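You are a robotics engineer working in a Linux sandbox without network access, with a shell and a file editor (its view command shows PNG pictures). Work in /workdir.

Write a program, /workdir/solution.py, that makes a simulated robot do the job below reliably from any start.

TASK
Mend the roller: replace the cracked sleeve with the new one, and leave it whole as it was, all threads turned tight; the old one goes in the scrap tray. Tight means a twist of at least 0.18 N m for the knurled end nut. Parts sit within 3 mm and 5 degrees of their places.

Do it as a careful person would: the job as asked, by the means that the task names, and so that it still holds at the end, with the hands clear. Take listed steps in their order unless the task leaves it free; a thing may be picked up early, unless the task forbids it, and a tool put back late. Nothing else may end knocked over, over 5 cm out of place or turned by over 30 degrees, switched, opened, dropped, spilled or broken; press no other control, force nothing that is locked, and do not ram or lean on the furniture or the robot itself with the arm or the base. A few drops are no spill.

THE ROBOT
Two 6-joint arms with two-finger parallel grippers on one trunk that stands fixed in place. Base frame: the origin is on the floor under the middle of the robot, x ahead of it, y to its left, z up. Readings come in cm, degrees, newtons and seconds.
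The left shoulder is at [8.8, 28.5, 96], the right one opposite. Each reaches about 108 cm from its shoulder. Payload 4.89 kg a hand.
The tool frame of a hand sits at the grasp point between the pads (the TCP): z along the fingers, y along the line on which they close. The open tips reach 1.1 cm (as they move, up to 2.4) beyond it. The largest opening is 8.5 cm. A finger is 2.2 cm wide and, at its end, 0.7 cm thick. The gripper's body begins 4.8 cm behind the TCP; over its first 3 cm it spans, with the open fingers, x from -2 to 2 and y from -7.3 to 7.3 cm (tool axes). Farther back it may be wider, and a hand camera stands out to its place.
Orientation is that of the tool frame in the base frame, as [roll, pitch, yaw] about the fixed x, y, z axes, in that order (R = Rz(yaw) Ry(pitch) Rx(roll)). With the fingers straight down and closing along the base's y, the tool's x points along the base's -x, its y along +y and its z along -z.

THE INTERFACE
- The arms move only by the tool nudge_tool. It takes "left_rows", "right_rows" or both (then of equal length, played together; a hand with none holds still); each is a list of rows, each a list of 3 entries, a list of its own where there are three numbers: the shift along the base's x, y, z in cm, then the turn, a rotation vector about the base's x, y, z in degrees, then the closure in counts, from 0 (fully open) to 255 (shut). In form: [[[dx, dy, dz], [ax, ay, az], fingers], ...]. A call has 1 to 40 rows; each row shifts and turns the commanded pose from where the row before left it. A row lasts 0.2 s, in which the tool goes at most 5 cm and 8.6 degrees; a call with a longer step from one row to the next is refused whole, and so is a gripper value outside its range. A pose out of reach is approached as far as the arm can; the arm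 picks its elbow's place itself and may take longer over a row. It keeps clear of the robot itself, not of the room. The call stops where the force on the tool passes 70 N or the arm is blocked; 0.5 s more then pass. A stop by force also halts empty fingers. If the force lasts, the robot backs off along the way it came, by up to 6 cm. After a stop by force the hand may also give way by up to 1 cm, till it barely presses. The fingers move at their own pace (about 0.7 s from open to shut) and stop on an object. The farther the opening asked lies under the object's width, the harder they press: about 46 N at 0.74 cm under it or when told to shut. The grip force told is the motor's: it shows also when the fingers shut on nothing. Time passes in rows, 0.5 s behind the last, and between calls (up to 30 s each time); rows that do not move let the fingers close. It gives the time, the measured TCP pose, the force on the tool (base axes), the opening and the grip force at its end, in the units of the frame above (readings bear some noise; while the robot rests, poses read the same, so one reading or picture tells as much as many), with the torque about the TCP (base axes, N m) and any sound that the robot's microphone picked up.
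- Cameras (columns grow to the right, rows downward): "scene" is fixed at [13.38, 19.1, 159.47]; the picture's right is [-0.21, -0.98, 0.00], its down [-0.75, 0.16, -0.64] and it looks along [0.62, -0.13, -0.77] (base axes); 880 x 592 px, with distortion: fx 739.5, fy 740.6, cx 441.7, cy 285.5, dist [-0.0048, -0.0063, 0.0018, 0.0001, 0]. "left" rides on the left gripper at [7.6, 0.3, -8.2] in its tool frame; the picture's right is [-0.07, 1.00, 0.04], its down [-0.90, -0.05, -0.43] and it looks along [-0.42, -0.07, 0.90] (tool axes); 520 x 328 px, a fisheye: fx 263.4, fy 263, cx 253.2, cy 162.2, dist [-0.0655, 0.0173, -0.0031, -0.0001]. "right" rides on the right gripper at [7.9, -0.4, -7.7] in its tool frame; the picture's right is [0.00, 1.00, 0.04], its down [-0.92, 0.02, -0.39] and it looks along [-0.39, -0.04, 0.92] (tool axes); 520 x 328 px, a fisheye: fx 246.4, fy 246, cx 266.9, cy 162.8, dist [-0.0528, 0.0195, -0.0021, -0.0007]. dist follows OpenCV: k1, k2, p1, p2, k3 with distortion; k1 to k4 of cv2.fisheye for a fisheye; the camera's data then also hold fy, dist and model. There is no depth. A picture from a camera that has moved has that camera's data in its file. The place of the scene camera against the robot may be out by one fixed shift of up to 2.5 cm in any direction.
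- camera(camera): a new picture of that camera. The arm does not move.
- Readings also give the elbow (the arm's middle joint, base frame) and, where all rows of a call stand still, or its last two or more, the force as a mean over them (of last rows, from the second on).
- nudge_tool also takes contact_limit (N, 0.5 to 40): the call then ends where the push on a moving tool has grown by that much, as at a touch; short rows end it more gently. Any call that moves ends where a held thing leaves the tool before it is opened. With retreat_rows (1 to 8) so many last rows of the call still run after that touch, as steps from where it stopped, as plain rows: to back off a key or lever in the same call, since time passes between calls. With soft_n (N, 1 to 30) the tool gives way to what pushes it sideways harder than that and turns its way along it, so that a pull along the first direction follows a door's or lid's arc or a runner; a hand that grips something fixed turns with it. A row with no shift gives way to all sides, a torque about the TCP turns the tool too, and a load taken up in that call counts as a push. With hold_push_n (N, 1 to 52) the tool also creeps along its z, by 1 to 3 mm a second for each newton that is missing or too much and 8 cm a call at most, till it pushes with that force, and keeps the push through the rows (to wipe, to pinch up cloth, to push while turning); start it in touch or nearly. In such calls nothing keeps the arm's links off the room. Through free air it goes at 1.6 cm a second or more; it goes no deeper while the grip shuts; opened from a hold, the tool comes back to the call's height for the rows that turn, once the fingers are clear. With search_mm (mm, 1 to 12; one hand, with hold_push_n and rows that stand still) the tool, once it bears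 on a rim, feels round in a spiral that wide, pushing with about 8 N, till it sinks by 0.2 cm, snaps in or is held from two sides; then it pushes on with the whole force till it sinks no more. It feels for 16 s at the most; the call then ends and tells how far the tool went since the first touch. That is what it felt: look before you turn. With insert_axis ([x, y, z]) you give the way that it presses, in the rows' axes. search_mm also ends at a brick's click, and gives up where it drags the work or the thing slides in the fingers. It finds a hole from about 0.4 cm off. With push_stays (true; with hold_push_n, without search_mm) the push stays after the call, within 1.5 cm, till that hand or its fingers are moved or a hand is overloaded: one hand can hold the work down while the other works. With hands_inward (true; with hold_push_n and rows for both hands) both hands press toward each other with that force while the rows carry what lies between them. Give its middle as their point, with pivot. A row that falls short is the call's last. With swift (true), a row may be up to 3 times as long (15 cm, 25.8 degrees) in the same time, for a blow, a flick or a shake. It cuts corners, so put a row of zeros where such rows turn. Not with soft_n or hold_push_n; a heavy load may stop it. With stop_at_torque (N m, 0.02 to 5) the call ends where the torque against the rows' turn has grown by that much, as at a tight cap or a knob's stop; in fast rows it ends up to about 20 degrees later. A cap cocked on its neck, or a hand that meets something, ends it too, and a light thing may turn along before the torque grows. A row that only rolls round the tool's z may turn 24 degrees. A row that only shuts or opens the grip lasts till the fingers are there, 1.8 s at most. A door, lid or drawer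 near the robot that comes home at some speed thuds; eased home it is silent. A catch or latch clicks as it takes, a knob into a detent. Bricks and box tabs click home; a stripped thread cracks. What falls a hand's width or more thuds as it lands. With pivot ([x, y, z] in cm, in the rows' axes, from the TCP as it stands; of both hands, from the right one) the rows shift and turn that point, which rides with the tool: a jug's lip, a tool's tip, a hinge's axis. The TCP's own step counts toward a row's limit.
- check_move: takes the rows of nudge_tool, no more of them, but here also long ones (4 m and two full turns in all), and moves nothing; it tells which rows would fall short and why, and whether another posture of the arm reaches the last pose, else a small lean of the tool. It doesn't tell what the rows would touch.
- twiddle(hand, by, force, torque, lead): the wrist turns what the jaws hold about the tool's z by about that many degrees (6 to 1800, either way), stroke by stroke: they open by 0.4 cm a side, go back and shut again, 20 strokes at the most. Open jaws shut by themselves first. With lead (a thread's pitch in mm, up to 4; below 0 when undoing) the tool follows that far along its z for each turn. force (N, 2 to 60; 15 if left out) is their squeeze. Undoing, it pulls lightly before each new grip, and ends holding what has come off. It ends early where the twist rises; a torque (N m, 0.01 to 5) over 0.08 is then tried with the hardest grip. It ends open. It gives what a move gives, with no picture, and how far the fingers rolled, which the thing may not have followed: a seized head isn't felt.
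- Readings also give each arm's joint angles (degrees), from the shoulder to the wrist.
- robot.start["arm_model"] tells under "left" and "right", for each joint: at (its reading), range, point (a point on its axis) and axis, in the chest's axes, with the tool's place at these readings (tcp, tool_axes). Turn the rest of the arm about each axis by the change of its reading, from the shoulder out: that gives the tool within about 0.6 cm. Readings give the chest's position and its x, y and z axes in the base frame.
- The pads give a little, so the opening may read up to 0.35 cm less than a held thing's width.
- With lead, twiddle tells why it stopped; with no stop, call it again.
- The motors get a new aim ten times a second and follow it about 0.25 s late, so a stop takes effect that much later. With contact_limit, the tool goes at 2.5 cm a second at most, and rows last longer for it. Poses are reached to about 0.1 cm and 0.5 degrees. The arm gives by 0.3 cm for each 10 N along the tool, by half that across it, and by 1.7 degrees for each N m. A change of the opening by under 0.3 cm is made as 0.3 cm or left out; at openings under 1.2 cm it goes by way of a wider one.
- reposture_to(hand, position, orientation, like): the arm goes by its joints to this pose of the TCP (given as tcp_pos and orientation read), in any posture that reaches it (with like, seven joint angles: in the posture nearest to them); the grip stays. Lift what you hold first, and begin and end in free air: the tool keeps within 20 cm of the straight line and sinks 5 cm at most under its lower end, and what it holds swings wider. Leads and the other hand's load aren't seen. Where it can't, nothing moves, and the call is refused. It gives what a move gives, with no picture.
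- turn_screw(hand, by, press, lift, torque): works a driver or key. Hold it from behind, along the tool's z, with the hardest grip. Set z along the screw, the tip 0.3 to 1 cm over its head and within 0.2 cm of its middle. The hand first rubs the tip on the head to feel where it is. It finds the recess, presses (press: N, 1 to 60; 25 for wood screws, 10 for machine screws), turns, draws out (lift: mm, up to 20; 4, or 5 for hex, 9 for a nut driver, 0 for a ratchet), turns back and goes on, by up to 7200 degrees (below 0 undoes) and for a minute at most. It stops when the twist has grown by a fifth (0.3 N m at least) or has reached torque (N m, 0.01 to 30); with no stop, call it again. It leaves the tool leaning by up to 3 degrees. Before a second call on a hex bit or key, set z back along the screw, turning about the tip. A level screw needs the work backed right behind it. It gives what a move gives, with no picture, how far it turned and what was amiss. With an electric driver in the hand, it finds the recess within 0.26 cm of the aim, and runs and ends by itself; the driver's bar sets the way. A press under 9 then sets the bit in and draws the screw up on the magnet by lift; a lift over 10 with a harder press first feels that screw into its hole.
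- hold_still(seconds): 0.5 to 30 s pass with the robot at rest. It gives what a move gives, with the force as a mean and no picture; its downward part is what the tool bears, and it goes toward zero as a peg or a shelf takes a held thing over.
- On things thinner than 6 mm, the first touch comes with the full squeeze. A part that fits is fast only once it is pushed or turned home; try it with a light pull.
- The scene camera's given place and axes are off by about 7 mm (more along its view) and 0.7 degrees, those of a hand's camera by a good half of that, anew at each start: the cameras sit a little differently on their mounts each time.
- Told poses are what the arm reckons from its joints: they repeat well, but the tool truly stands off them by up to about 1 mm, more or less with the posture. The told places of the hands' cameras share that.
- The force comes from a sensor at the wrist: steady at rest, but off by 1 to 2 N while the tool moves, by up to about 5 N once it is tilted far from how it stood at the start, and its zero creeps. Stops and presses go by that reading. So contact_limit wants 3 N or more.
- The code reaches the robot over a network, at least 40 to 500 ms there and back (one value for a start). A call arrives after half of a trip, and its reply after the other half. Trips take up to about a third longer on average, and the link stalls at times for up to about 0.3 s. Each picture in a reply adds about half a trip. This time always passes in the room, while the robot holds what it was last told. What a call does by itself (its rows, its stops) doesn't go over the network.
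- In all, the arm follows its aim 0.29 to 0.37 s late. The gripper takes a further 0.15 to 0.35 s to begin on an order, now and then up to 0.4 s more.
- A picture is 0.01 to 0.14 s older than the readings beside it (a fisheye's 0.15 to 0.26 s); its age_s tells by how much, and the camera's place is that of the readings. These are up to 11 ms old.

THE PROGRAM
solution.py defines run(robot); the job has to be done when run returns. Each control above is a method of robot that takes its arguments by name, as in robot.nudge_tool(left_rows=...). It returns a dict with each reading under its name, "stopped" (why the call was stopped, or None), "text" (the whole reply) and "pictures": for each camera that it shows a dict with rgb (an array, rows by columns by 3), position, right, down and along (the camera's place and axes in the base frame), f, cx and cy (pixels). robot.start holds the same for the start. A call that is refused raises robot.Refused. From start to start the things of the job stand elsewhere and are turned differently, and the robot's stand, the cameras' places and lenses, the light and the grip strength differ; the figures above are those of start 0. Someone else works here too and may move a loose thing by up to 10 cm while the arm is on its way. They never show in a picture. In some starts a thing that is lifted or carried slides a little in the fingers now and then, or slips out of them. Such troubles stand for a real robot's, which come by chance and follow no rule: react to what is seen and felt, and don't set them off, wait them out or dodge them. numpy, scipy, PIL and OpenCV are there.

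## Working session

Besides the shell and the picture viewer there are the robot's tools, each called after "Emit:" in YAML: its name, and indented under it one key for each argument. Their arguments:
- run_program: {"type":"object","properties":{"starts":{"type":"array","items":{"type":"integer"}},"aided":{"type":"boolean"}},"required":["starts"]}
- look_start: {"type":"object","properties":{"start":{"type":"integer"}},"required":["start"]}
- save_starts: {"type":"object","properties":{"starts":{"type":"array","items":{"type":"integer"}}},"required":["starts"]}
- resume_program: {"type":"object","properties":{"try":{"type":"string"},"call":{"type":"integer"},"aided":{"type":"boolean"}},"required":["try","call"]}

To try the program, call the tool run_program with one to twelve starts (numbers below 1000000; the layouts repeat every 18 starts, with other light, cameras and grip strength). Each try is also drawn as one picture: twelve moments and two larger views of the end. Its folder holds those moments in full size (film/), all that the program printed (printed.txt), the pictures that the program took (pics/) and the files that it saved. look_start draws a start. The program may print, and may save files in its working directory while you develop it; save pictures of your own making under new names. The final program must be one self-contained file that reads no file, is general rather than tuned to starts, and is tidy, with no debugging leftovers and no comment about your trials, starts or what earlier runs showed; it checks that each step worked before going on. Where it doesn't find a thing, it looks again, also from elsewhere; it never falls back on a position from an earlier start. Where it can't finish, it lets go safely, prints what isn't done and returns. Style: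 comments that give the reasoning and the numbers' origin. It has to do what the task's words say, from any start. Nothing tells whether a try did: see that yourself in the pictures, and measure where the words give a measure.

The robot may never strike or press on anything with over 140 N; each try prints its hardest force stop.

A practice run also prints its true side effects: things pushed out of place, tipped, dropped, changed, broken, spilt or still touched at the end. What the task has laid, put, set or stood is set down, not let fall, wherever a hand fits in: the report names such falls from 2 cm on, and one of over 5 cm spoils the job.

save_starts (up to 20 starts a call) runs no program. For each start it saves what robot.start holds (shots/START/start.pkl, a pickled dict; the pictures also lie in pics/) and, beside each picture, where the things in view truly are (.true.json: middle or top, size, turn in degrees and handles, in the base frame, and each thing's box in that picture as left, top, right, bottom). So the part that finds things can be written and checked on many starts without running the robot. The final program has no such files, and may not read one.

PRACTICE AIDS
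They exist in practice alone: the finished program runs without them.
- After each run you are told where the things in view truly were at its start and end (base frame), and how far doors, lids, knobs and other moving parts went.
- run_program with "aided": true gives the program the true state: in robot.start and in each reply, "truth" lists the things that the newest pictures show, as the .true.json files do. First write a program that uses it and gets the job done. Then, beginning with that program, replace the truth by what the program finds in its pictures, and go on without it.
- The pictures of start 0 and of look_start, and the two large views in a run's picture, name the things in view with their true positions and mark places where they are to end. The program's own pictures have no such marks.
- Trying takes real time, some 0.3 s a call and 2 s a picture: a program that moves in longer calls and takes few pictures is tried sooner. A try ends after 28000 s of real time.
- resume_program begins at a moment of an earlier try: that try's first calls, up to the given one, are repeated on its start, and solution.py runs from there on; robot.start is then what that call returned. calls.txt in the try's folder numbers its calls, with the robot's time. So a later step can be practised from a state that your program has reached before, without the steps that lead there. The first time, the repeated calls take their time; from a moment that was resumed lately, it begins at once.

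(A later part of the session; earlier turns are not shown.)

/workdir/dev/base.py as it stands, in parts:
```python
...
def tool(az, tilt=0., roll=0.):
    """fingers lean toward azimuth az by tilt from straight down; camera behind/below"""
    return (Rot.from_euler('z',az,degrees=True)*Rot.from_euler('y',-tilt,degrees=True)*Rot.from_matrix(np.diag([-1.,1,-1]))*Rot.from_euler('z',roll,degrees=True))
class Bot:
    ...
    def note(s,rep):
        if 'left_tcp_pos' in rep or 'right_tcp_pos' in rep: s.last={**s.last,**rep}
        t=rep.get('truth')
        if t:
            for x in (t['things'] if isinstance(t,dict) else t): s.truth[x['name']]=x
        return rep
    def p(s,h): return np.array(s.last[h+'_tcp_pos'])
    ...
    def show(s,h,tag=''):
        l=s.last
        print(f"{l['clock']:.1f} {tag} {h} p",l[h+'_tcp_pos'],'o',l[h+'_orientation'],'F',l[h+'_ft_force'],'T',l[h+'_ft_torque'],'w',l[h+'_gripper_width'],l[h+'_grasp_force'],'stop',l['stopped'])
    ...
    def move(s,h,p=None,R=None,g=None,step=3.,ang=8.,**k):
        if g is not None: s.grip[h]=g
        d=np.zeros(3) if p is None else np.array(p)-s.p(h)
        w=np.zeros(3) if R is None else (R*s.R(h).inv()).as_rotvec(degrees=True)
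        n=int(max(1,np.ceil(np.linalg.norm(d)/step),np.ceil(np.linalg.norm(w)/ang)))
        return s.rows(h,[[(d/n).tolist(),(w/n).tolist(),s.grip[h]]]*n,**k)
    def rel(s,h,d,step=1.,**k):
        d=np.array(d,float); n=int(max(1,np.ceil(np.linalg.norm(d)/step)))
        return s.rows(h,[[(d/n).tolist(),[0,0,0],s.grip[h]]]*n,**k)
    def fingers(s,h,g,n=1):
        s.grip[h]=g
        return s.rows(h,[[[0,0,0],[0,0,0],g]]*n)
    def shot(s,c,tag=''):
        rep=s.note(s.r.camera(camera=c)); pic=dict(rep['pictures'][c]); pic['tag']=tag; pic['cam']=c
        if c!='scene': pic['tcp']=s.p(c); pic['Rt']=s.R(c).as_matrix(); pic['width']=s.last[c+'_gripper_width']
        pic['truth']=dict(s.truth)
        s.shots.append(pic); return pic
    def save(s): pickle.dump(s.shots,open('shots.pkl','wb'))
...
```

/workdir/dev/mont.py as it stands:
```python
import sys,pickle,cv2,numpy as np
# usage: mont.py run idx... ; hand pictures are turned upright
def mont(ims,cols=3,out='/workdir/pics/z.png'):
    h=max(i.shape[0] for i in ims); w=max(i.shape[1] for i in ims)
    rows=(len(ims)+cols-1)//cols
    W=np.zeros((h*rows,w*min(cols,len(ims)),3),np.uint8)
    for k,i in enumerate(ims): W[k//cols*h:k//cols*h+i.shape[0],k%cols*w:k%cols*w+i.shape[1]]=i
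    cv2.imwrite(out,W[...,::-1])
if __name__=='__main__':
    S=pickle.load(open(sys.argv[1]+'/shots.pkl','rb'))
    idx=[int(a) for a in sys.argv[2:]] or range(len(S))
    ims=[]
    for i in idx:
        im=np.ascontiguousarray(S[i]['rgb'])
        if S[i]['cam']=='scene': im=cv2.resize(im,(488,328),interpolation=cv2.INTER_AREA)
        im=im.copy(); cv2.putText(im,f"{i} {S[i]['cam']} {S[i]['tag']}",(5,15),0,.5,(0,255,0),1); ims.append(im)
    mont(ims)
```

View /workdir/pics/z.png

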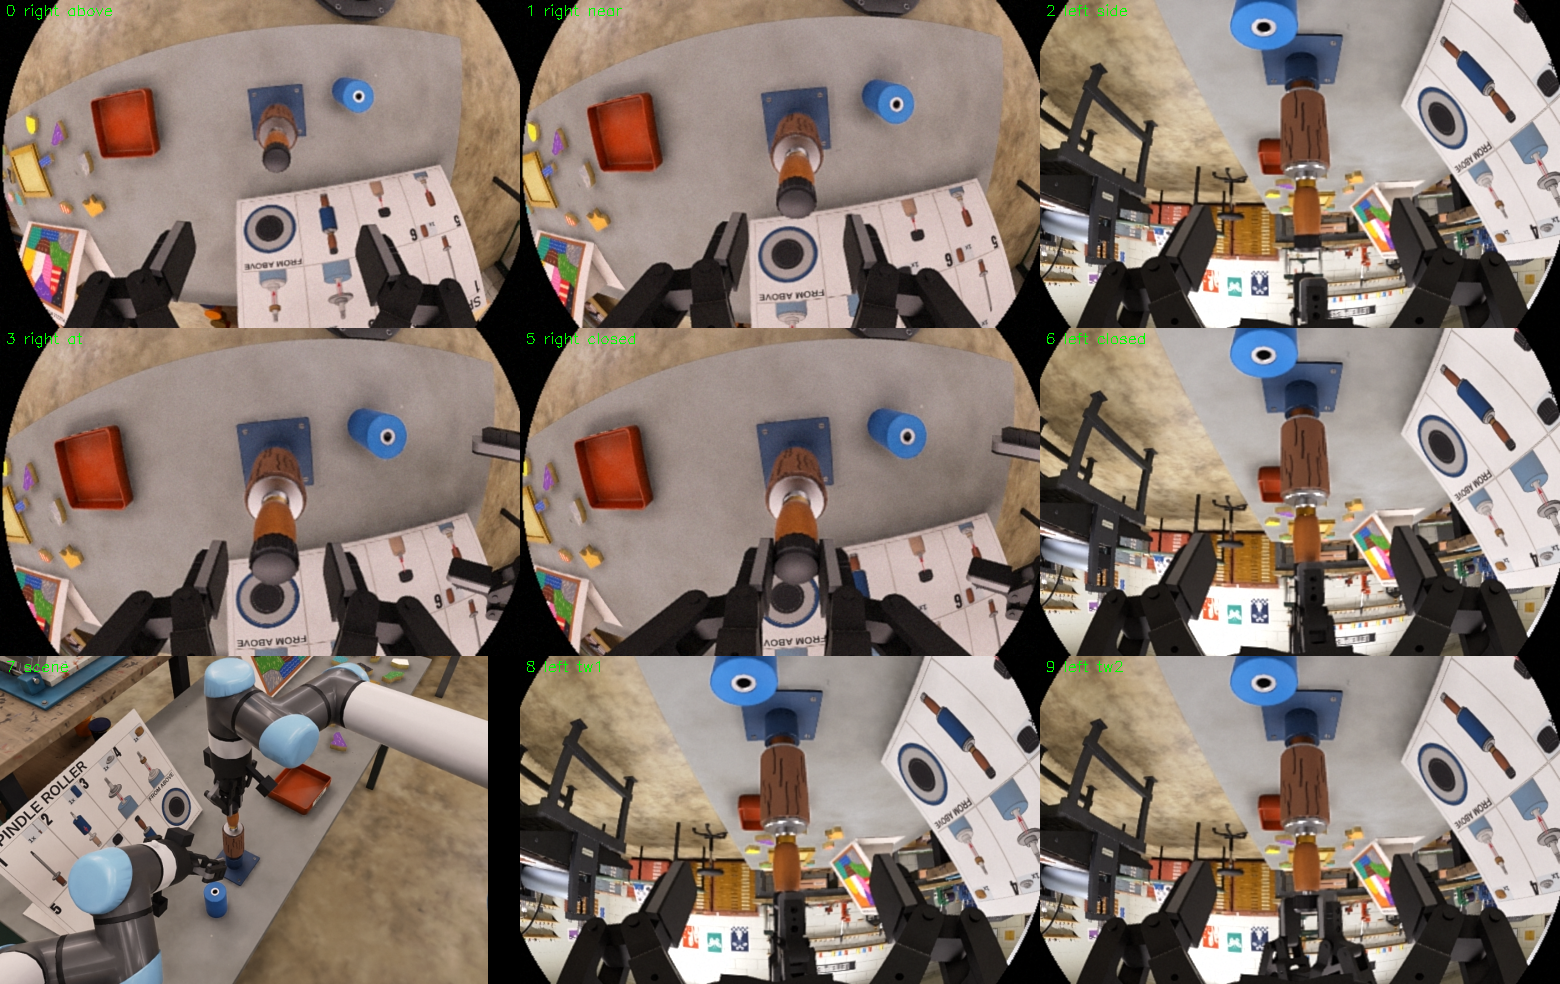

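```bash
cd /workdir; cat >> dev/base.py <<'EOF'
def extra(rep):
    return {k:v for k,v in rep.items() if not k.startswith(('left_','right_','chest','text','pictures','truth','arm_model'))}
EOF
cat > dev/e2.py <<'EOF'
def run(robot):
    b=Bot(robot)
    try: go(b,robot)
    finally: b.save()
def go(b,robot):
    T=b.truth; h='right'; o='left'
    ax=np.array([67.32,9.42,0]); z0=72.7
    for i in range(4):
        rep=b.note(robot.twiddle(hand=h,by=-1800,force=30,lead=-1.25)); print(extra(rep)); b.show(h)
        b.shot(o,'tw'); print(T['knurled end nut'])
        if rep['right_grasp_force']>3: break
    b.grip[h]=255
    b.rel(h,[0,0,3],step=.5); b.show(h,'lift'); b.shot(o,'nut up'); b.shot(h,'nut up'); print(T['knurled end nut'],T['roller spindle'])
    R=tool(40)
    def park(xy,zt,name):
        z=b.p(h)[2]
        b.move(h,[*xy,z],R); b.move(h,[*xy,zt+1],R); b.show(h)
        rep=b.rel(h,[0,0,-2],step=.1,contact_limit=4); b.show(h,'down'); print(extra(rep))
        b.shot(h,'down'); print(T[name])
        b.fingers(h,90); b.shot(h,'open'); print(T[name])
        b.move(h,[*xy,102],R)
    park([76,3],z0+2.4,'knurled end nut')
    b.move(h,ax+[0,0,102],R); b.shot(h,'tip')
    b.move(h,ax+[0,0,92],R,step=1); b.fingers(h,255); b.show(h,'handle'); b.shot(o,'handle')
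    b.rel(h,[0,0,9],step=.5,contact_limit=15); b.show(h,'lift'); b.shot(o,'handle up'); b.shot(h,'handle up'); print(T['roller handle'])
    park([73,-3],z0+3.1,'roller handle')
    b.move(h,ax+[0,0,102],R); b.shot(h,'tip2');b.shot(o,'tip2')
    b.move(h,ax+[0,0,92],R,step=1,g=0); b.show(h)
    rep=b.rel(h,[0,0,-4],step=.1,contact_limit=4); b.show(h,'palm'); print(extra(rep)); b.shot(o,'palm'); b.shot(h,'palm')
    b.move(h,ax+[0,0,92],R,step=1,g=0); b.show(h)
EOF
cat dev/base.py dev/e2.py > solution.py
```

```text
(no output)
```

Emit:
resume_program:
  try: "002_start0"
  call: 32
  aided: true

```text
start 0: the program ran to its end; ended at 280 s after 37 calls; force stops 0; side effects: none; picture: runs/003_start0/film.png
truly, at the start (base frame, cm): new sleeve middle [56.5, 15.6, 76.5], turned -116.0 degrees; end flange middle [67.3, 9.4, 87.4], turned -44.0 degrees; brass collar middle [67.3, 9.4, 88.5], turned -44.0 degrees; roller handle middle [67.3, 9.4, 91.1], turned -44.0 degrees; knurled end nut middle [67.3, 9.4, 94.1], turned -44.0 degrees; cracked sleeve middle [67.3, 9.4, 82.9], turned -44.0 degrees; scrap top [87.6, -13.1, 73.1], turned -48.0 degrees; leaflet middle [74.9, 36.5, 86.7], turned -39.0 degrees; roller spindle middle [67.3, 9.4, 83.9], turned -44.0 degrees
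truly, at the end (base frame, cm): new sleeve middle [56.5, 15.6, 76.5], turned -116.0 degrees; end flange middle [67.3, 9.4, 87.4], turned -40.0 degrees; brass collar middle [67.4, 9.3, 88.5], turned -40.0 degrees; roller handle middle [73.0, -3.0, 74.8], turned -40.0 degrees; knurled end nut middle [84.3, 1.7, 73.5], turned 83.0 degrees; cracked sleeve middle [67.3, 9.4, 82.9], turned -40.0 degrees; scrap top [87.6, -13.1, 73.1], turned -48.0 degrees; roller spindle middle [67.3, 9.4, 83.9], turned -40.0 degrees; leaflet middle [74.9, 36.5, 86.7], turned -39.0 degrees; scrap tray middle [87.6, -13.1, 74.3], turned -48.0 degrees
t': 180, 'foot_top_z': [72.7, 74.3]}
249.2 handle right p [67.3, 9.45, 92.03] o [180.0, -0.2, -139.8] F [0.2, 0.0, 0.5] T [-0.04, -0.03, -0.01] w 2.41 45.7 stop None
253.8 lift right p [67.3, 9.43, 101.04] o [180.0, -0.1, -139.8] F [0.5, -0.8, 0.1] T [0.08, 0.07, -0.04] w 2.41 46.0 stop None
{'name': 'roller handle', 'centre': [67.2, 9.4, 100.1], 'size': [2.5, 2.3, 4.4], 'yaw': -40.0, 'tilt': 0, 'foot_top_z': [97.9, 102.3]}
258.9  right p [73.03, -2.98, 76.81] o [-179.9, -0.1, -139.9] F [-0.2, -0.7, 0.8] T [0.08, -0.03, -0.03] w 2.41 46.1 stop None
262.4 down right p [73.04, -2.96, 75.8] o [-179.9, -0.2, -139.9] F [0.4, -0.9, 1.2] T [0.14, 0.03, -0.01] w 2.41 45.6 stop stopped in row 14 (right hand): the force on the tool changed by as much as was asked; the commanded pose now lies on the row's line, as far along as the tool got
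{'stopped': "stopped in row 14 (right hand): the force on the tool changed by as much as was asked; the commanded pose now lies on the row's line, as far along as the tool got", 'clock': 262.4, "right joints allow a turn about the tool's z of": [190.0, -150.0], 'stopped in row 14 (right hand)': "the force on the tool changed by as much as was asked; the commanded pose now lies on the row's line, as far along as the tool got"}
{'name': 'roller handle', 'centre': [73.0, -3.0, 74.9], 'size': [2.5, 2.3, 4.4], 'yaw': -40.0, 'tilt': 0, 'foot_top_z': [72.7, 77.0]}
{'name': 'roller handle', 'centre': [73.0, -3.0, 74.8], 'size': [2.5, 2.3, 4.4], 'yaw': -40.0, 'tilt': 0, 'foot_top_z': [72.7, 77.0]}
271.8  right p [67.2, 9.38, 92.04] o [179.9, 0.2, -139.8] F [0.3, -0.7, 0.9] T [0.09, 0.06, -0.01] w 8.48 0.0 stop None
278.1 palm right p [67.29, 9.38, 89.65] o [179.8, 0.2, -139.9] F [-0.1, -0.9, 1.4] T [0.11, -0.01, -0.02] w 8.48 0.1 stop stopped in row 28 (right hand): the force on the tool changed by as much as was asked; the commanded pose now lies on the row's line, as far along as the tool got
{'stopped': "stopped in row 28 (right hand): the force on the tool changed by as much as was asked; the commanded pose now lies on the row's line, as far along as the tool got", 'clock': 278.1, "right joints allow a turn about the tool's z of": [180.0, -160.0], 'stopped in row 28 (right hand)': "the force on the tool changed by as much as was asked; the commanded pose now lies on the row's line, as far along as the tool got"}
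280.0  right p [67.27, 9.39, 92.03] o [-179.9, -0.2, -139.9] F [-0.8, 0.4, -0.3] T [-0.08, -0.11, -0.04] w 8.48 0.1 stop None
```

```bash
cd /workdir; head -18 runs/003_start0/printed.txt | cut -c1-420; python3 dev/mont.py runs/003_start0
```

```text
{'stopped': None, 'clock': 206.9, 'fingers rolled': -720.0, 'strokes': 5}
206.9  right p [67.41, 9.65, 96.41] o [179.6, 0.1, -0.8] F [-0.5, -0.3, 0.4] T [0.05, -0.06, -0.02] w 3.76 0.0 stop None
{'name': 'knurled end nut', 'centre': [67.3, 9.4, 94.7], 'size': [2.5, 2.4, 1.6], 'yaw': 97.0, 'tilt': 0, 'foot_top_z': [93.9, 95.5]}
{'stopped': 'it has come off its thread and is still held', 'clock': 225.3, 'fingers rolled': -180.0, 'strokes': 2}
225.3  right p [67.44, 9.6, 97.04] o [179.7, -0.1, -1.0] F [-0.1, -0.7, 0.1] T [0.11, -0.01, -0.04] w 2.48 45.6 stop it has come off its thread and is still held
{'name': 'knurled end nut', 'centre': [67.4, 9.6, 95.4], 'size': [2.5, 2.4, 1.6], 'yaw': -83.0, 'tilt': 0, 'foot_top_z': [94.5, 96.2]}
227.5 lift right p [67.42, 9.6, 100.05] o [179.7, -0.1, -1.0] F [0.1, 0.4, -0.1] T [-0.07, 0.0, -0.03] w 2.48 46.0 stop None
{'name': 'knurled end nut', 'centre': [67.4, 9.6, 98.4], 'size': [2.5, 2.4, 1.6], 'yaw': -83.0, 'tilt': 0, 'foot_top_z': [97.5, 99.2]} {'name': 'roller spindle', 'centre': [67.3, 9.4, 83.9], 'size': [4.3, 4.3, 21.2], 'yaw': -40.0, 'tilt': 0, 'foot_top_z': [73.2, 94.5]}
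233.6  right p [76.07, 2.96, 91.02] o [179.9, -0.2, -139.8] F [0.2, -0.4, 1.1] T [0.06, 0.02, -0.03] w 0.0 37.0 stop stopped in row 4 (right hand): the held thing left the tool; the commanded pose is now the measured one
238.3 down right p [76.1, 3.01, 89.03] o [-180.0, -0.2, -139.8] F [-0.5, -0.3, 0.6] T [0.02, -0.06, 0.0] w 0.0 37.1 stop None
{'stopped': None, 'clock': 238.3, "right joints allow a turn about the tool's z of": [190.0, -150.0]}
{'name': 'knurled end nut', 'centre': [84.3, 1.7, 73.5], 'size': [2.5, 2.4, 1.6], 'yaw': 83.0, 'tilt': 180, 'foot_top_z': [72.7, 74.3]}
{'name': 'knurled end nut', 'centre': [84.3, 1.7, 73.5], 'size': [2.5, 2.4, 1.6], 'yaw': 83.0, 'tilt': 180, 'foot_top_z': [72.7, 74.3]}
249.2 handle right p [67.3, 9.45, 92.03] o [180.0, -0.2, -139.8] F [0.2, 0.0, 0.5] T [-0.04, -0.03, -0.01] w 2.41 45.7 stop None
253.8 lift right p [67.3, 9.43, 101.04] o [180.0, -0.1, -139.8] F [0.5, -0.8, 0.1] T [0.08, 0.07, -0.04] w 2.41 46.0 stop None
{'name': 'roller handle', 'centre': [67.2, 9.4, 100.1], 'size': [2.5, 2.3, 4.4], 'yaw': -40.0, 'tilt': 0, 'foot_top_z': [97.9, 102.3]}
258.9  right p [73.03, -2.98, 76.81] o [-179.9, -0.1, -139.9] F [-0.2, -0.7, 0.8] T [0.08, -0.03, -0.03] w 2.41 46.1 stop None
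262.4 down right p [73.04, -2.96, 75.8] o [-179.9, -0.2, -139.9] F [0.4, -0.9, 1.2] T [0.14, 0.03, -0.01] w 2.41 45.6 stop stopped in row 14 (right hand): the force on the tool changed by as much as was asked; the commanded pose now lies on the row's line, as far along as the tool got
```

View /workdir/pics/z.png

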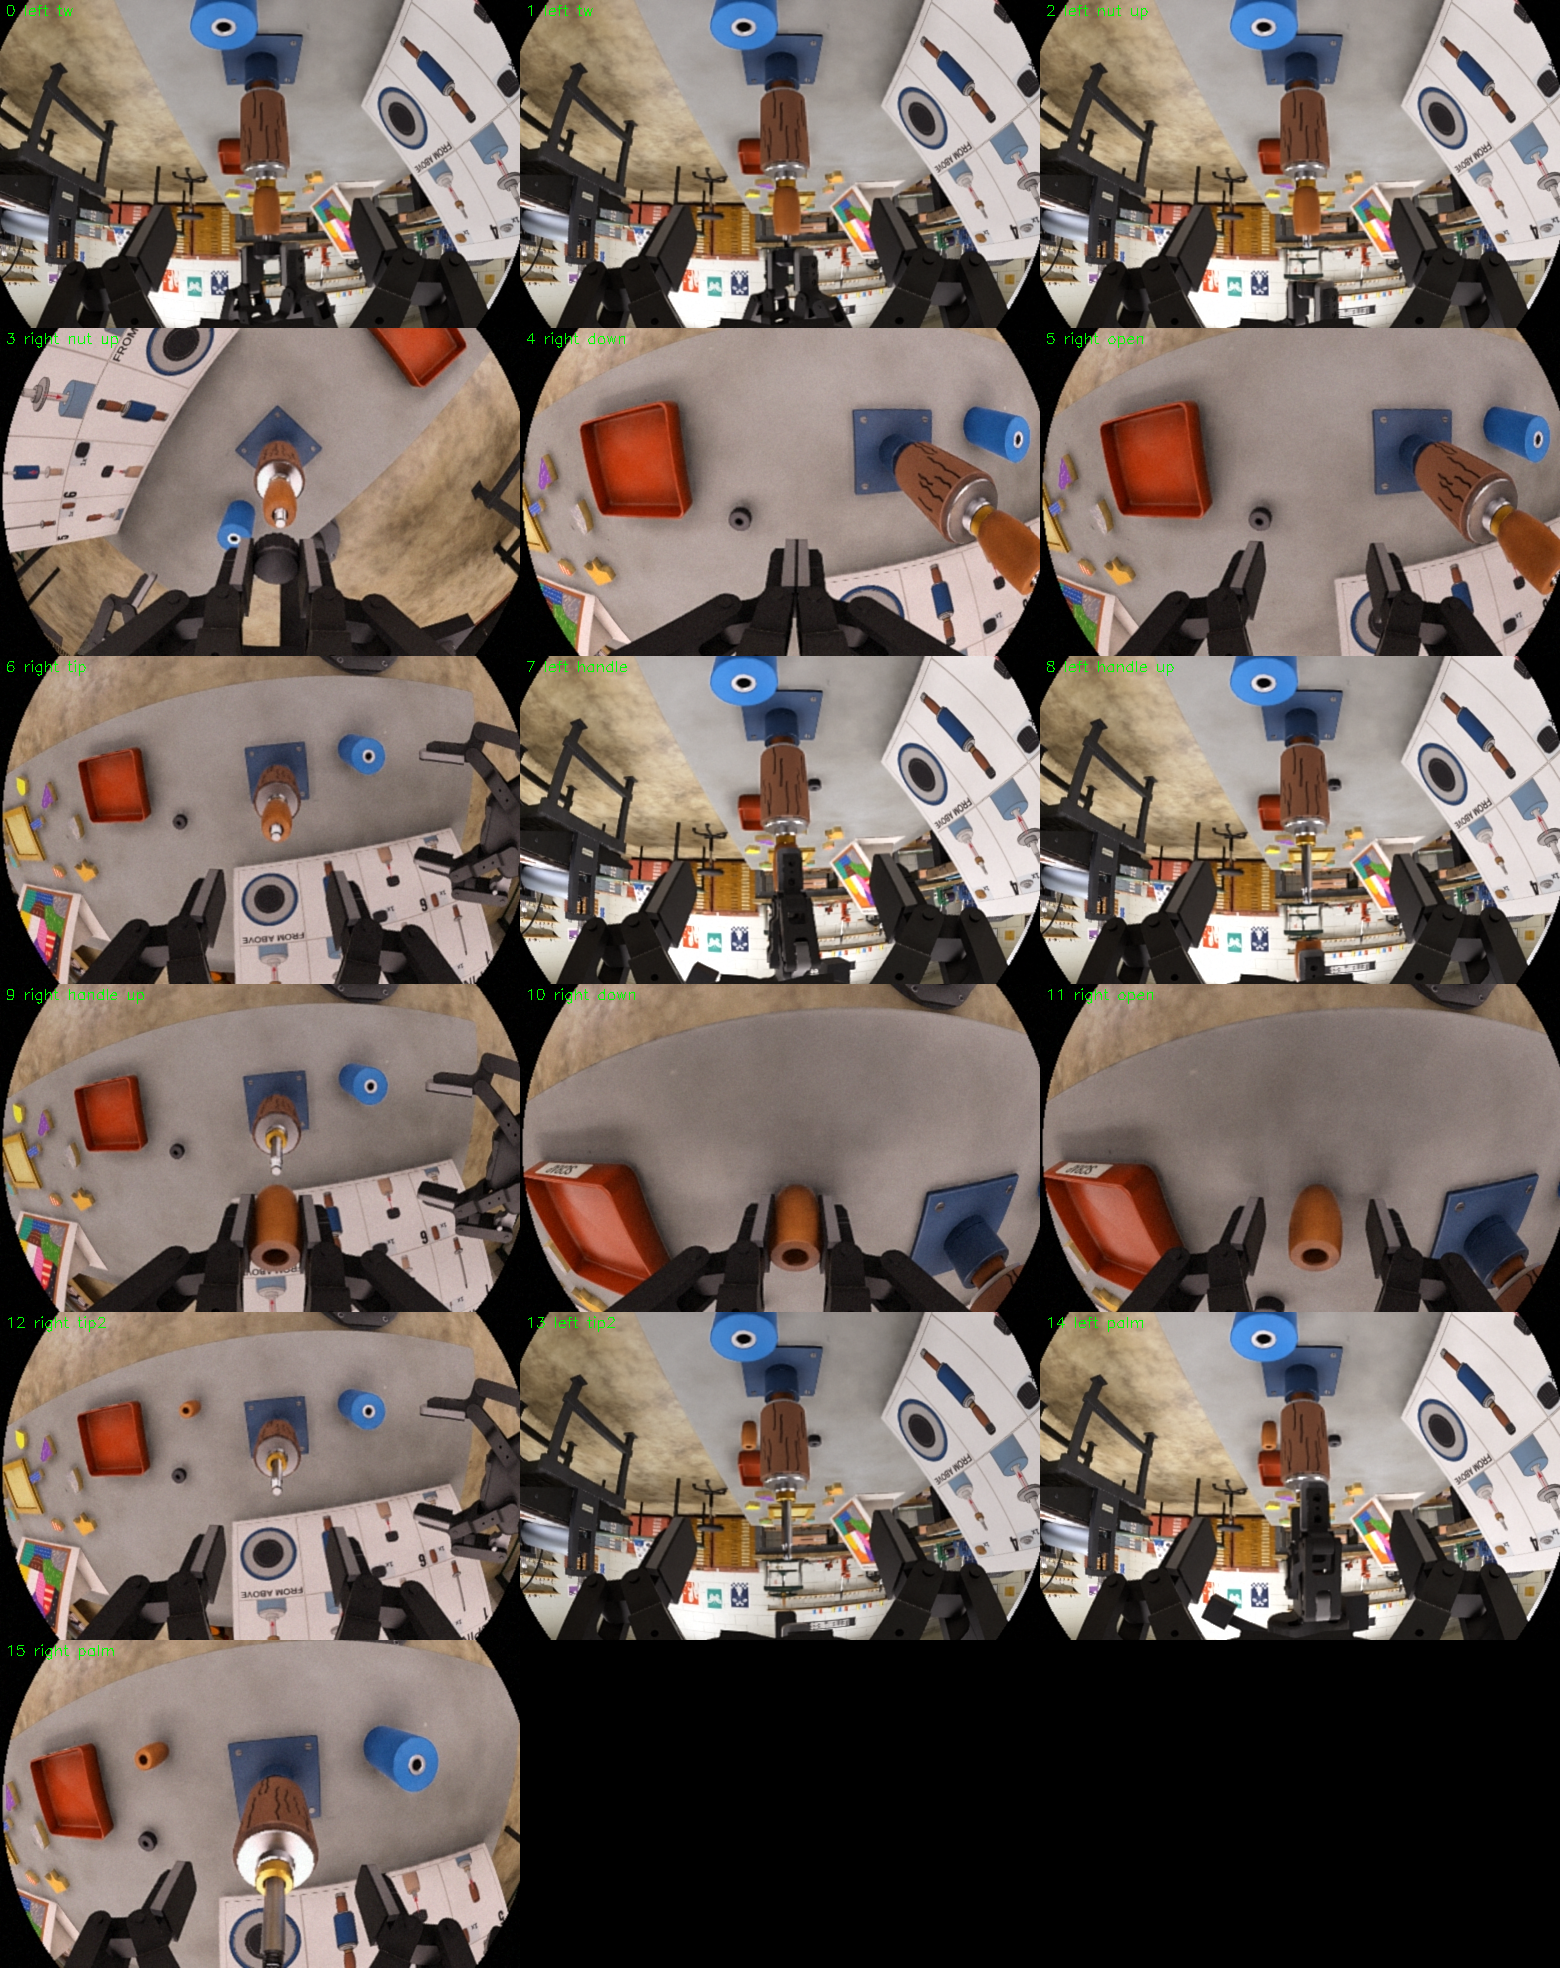

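```bash
cd /workdir; cat > dev/cam.py <<'EOF'
import numpy as np, cv2, pickle
def project(pic,P):
    A=np.array([pic['right'],pic['down'],pic['along']]); q=(np.asarray(P,float)-pic['position'])@A.T
    d=pic['dist']
    if pic['model']=='fisheye':
        r=np.hypot(q[...,0],q[...,1])+1e-12; t=np.arctan2(r,q[...,2]); t2=t*t
        k=t*(1+t2*(d[0]+t2*(d[1]+t2*(d[2]+t2*d[3]))))/r
        u,v=q[...,0]*k,q[...,1]*k
    else:
        x,y=q[...,0]/q[...,2],q[...,1]/q[...,2]; r2=x*x+y*y; k=1+r2*(d[0]+r2*(d[1]+r2*d[4]))
        u=x*k+2*d[2]*x*y+d[3]*(r2+2*x*x); v=y*k+d[2]*(r2+2*y*y)+2*d[3]*x*y
    return np.stack([u*pic['f']+pic['cx'],v*pic['fy']+pic['cy']],-1)
def plane(pic,o,ex,ey,w,h,res):
    X,Y=np.meshgrid(np.arange(-w/2,w/2,res),np.arange(h/2,-h/2,-res))
    uv=project(pic,np.array(o)+X[...,None]*ex+Y[...,None]*ey).astype(np.float32)
    return cv2.remap(pic['rgb'],uv[...,0],uv[...,1],cv2.INTER_CUBIC)
EOF
cd dev; python3 -c "
from cam import *; from mont import mont
S=pickle.load(open('../runs/003_start0/shots.pkl','rb'))
ims=[]
for i in (2,13):
    p=S[i]; o=np.array([67.3,9.4,90.5]); d=o-p['position']; ex=np.cross(d,[0,0,1]); ex/=np.linalg.norm(ex)
    im=plane(p,o,ex,np.array([0,0,1.]),6,11,0.0125)
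    for k in range(11): cv2.line(im,(0,40+k*80),(20,40+k*80),(0,255,0),1)
    ims.append(im)
ims.append(cv2.resize(S[15]['rgb'][150:328,225:325],None,fx=4.8,fy=4.8,interpolation=cv2.INTER_CUBIC)[::-1,::-1])
mont(ims)
"
```

```text
(no output)
```

View /workdir/pics/z.png

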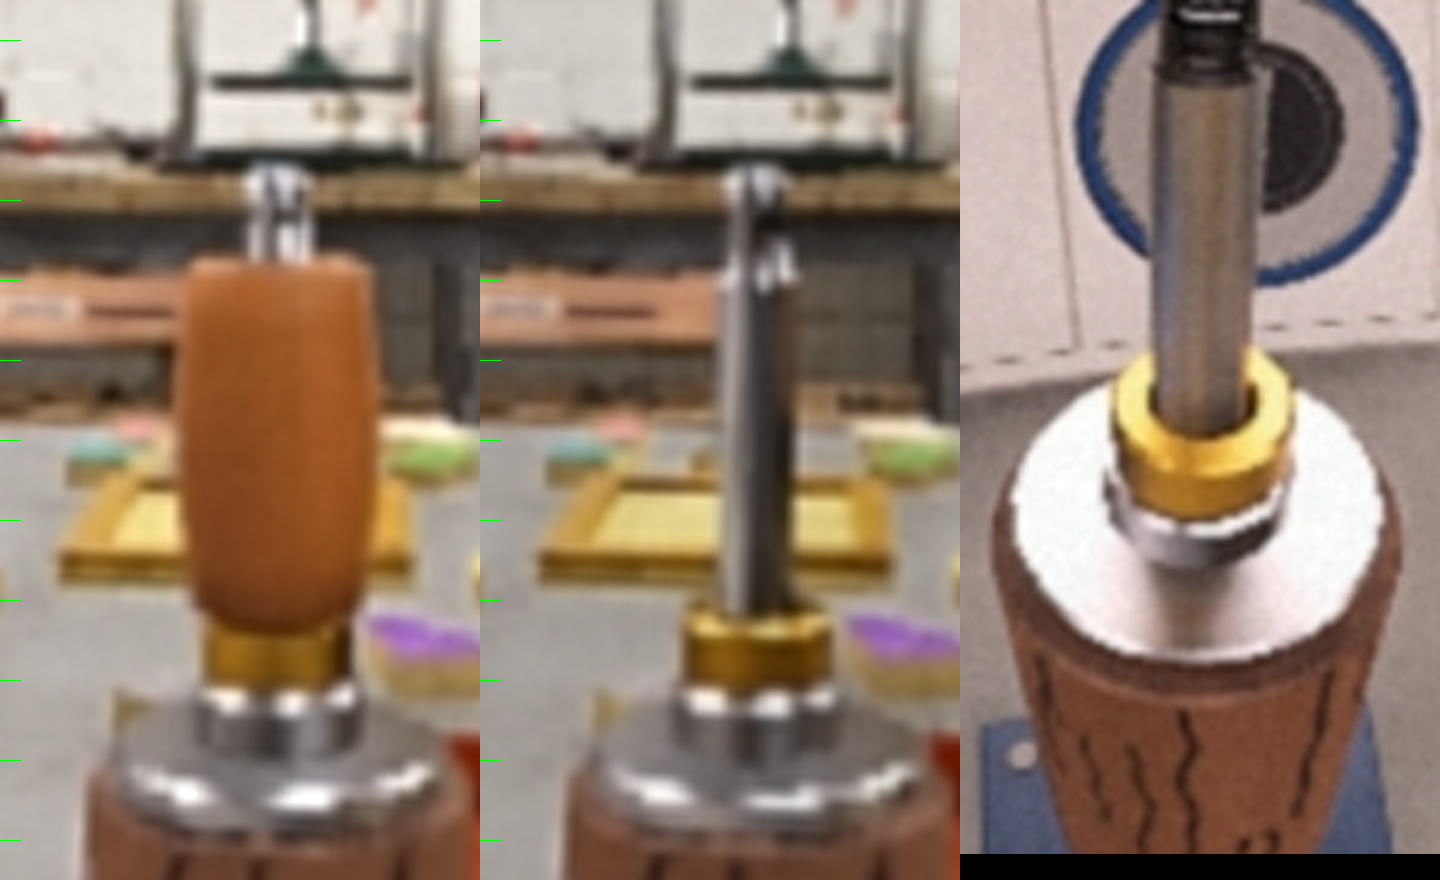

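```bash
cd /workdir/dev; python3 -c "
from cam import *; from mont import mont
S=pickle.load(open('../runs/003_start0/shots.pkl','rb'))
ims=[]
p=S[14]; o=np.array([67.3,9.4,89.65+6]); ex=np.array([np.cos(.7),np.sin(.7),0])
im=plane(p,o,ex,np.array([0,0,1.]),24,20,0.04)
im=(255*(im/255.)**.6).astype(np.uint8)
for k in range(0,24,2): cv2.line(im,(k*25,0),(k*25,15),(0,255,0),1); cv2.line(im,(0,k*25),(15,k*25),(0,255,0),1)
cv2.drawMarker(im,(300,400),(0,255,0))
mont([im])
"
```

```text
(no output)
```

View /workdir/pics/z.png

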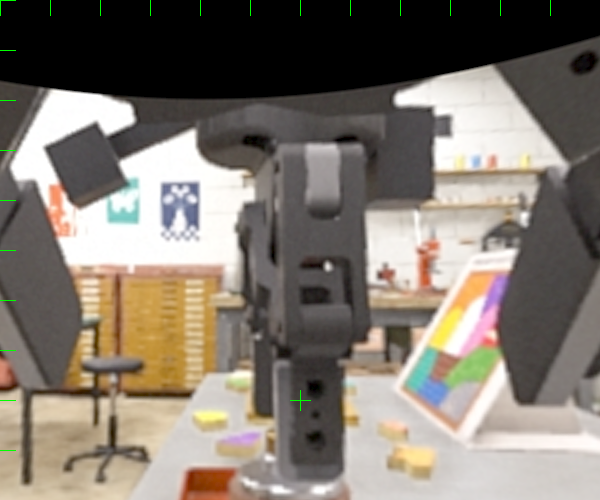

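Emit:
save_starts:
  starts: [18,19,20,21,22,23,24,25,26,27,28,29,30,31,32,33,34,35]

```text
shots/18: start.pkl, pics/000_scene.true.json, pics/000_right.true.json, pics/000_left.true.json
shots/19: start.pkl, pics/000_scene.true.json, pics/000_right.true.json, pics/000_left.true.json
shots/20: start.pkl, pics/000_scene.true.json, pics/000_right.true.json, pics/000_left.true.json
shots/21: start.pkl, pics/000_scene.true.json, pics/000_right.true.json, pics/000_left.true.json
shots/22: start.pkl, pics/000_scene.true.json, pics/000_right.true.json, pics/000_left.true.json
shots/23: start.pkl, pics/000_scene.true.json, pics/000_right.true.json, pics/000_left.true.json
shots/24: start.pkl, pics/000_scene.true.json, pics/000_right.true.json, pics/000_left.true.json
shots/25: start.pkl, pics/000_scene.true.json, pics/000_right.true.json, pics/000_left.true.json
shots/26: start.pkl, pics/000_scene.true.json, pics/000_right.true.json, pics/000_left.true.json
shots/27: start.pkl, pics/000_scene.true.json, pics/000_right.true.json, pics/000_left.true.json
shots/28: start.pkl, pics/000_scene.true.json, pics/000_right.true.json, pics/000_left.true.json
shots/29: start.pkl, pics/000_scene.true.json, pics/000_right.true.json, pics/000_left.true.json
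shots/30: start.pkl, pics/000_scene.true.json, pics/000_right.true.json, pics/000_left.true.json
shots/31: start.pkl, pics/000_scene.true.json, pics/000_right.true.json, pics/000_left.true.json
shots/32: start.pkl, pics/000_scene.true.json, pics/000_right.true.json, pics/000_left.true.json
shots/33: start.pkl, pics/000_scene.true.json, pics/000_right.true.json, pics/000_left.true.json
shots/34: start.pkl, pics/000_scene.true.json, pics/000_right.true.json, pics/000_left.true.json
shots/35: start.pkl, pics/000_scene.true.json, pics/000_right.true.json, pics/000_left.true.json
```

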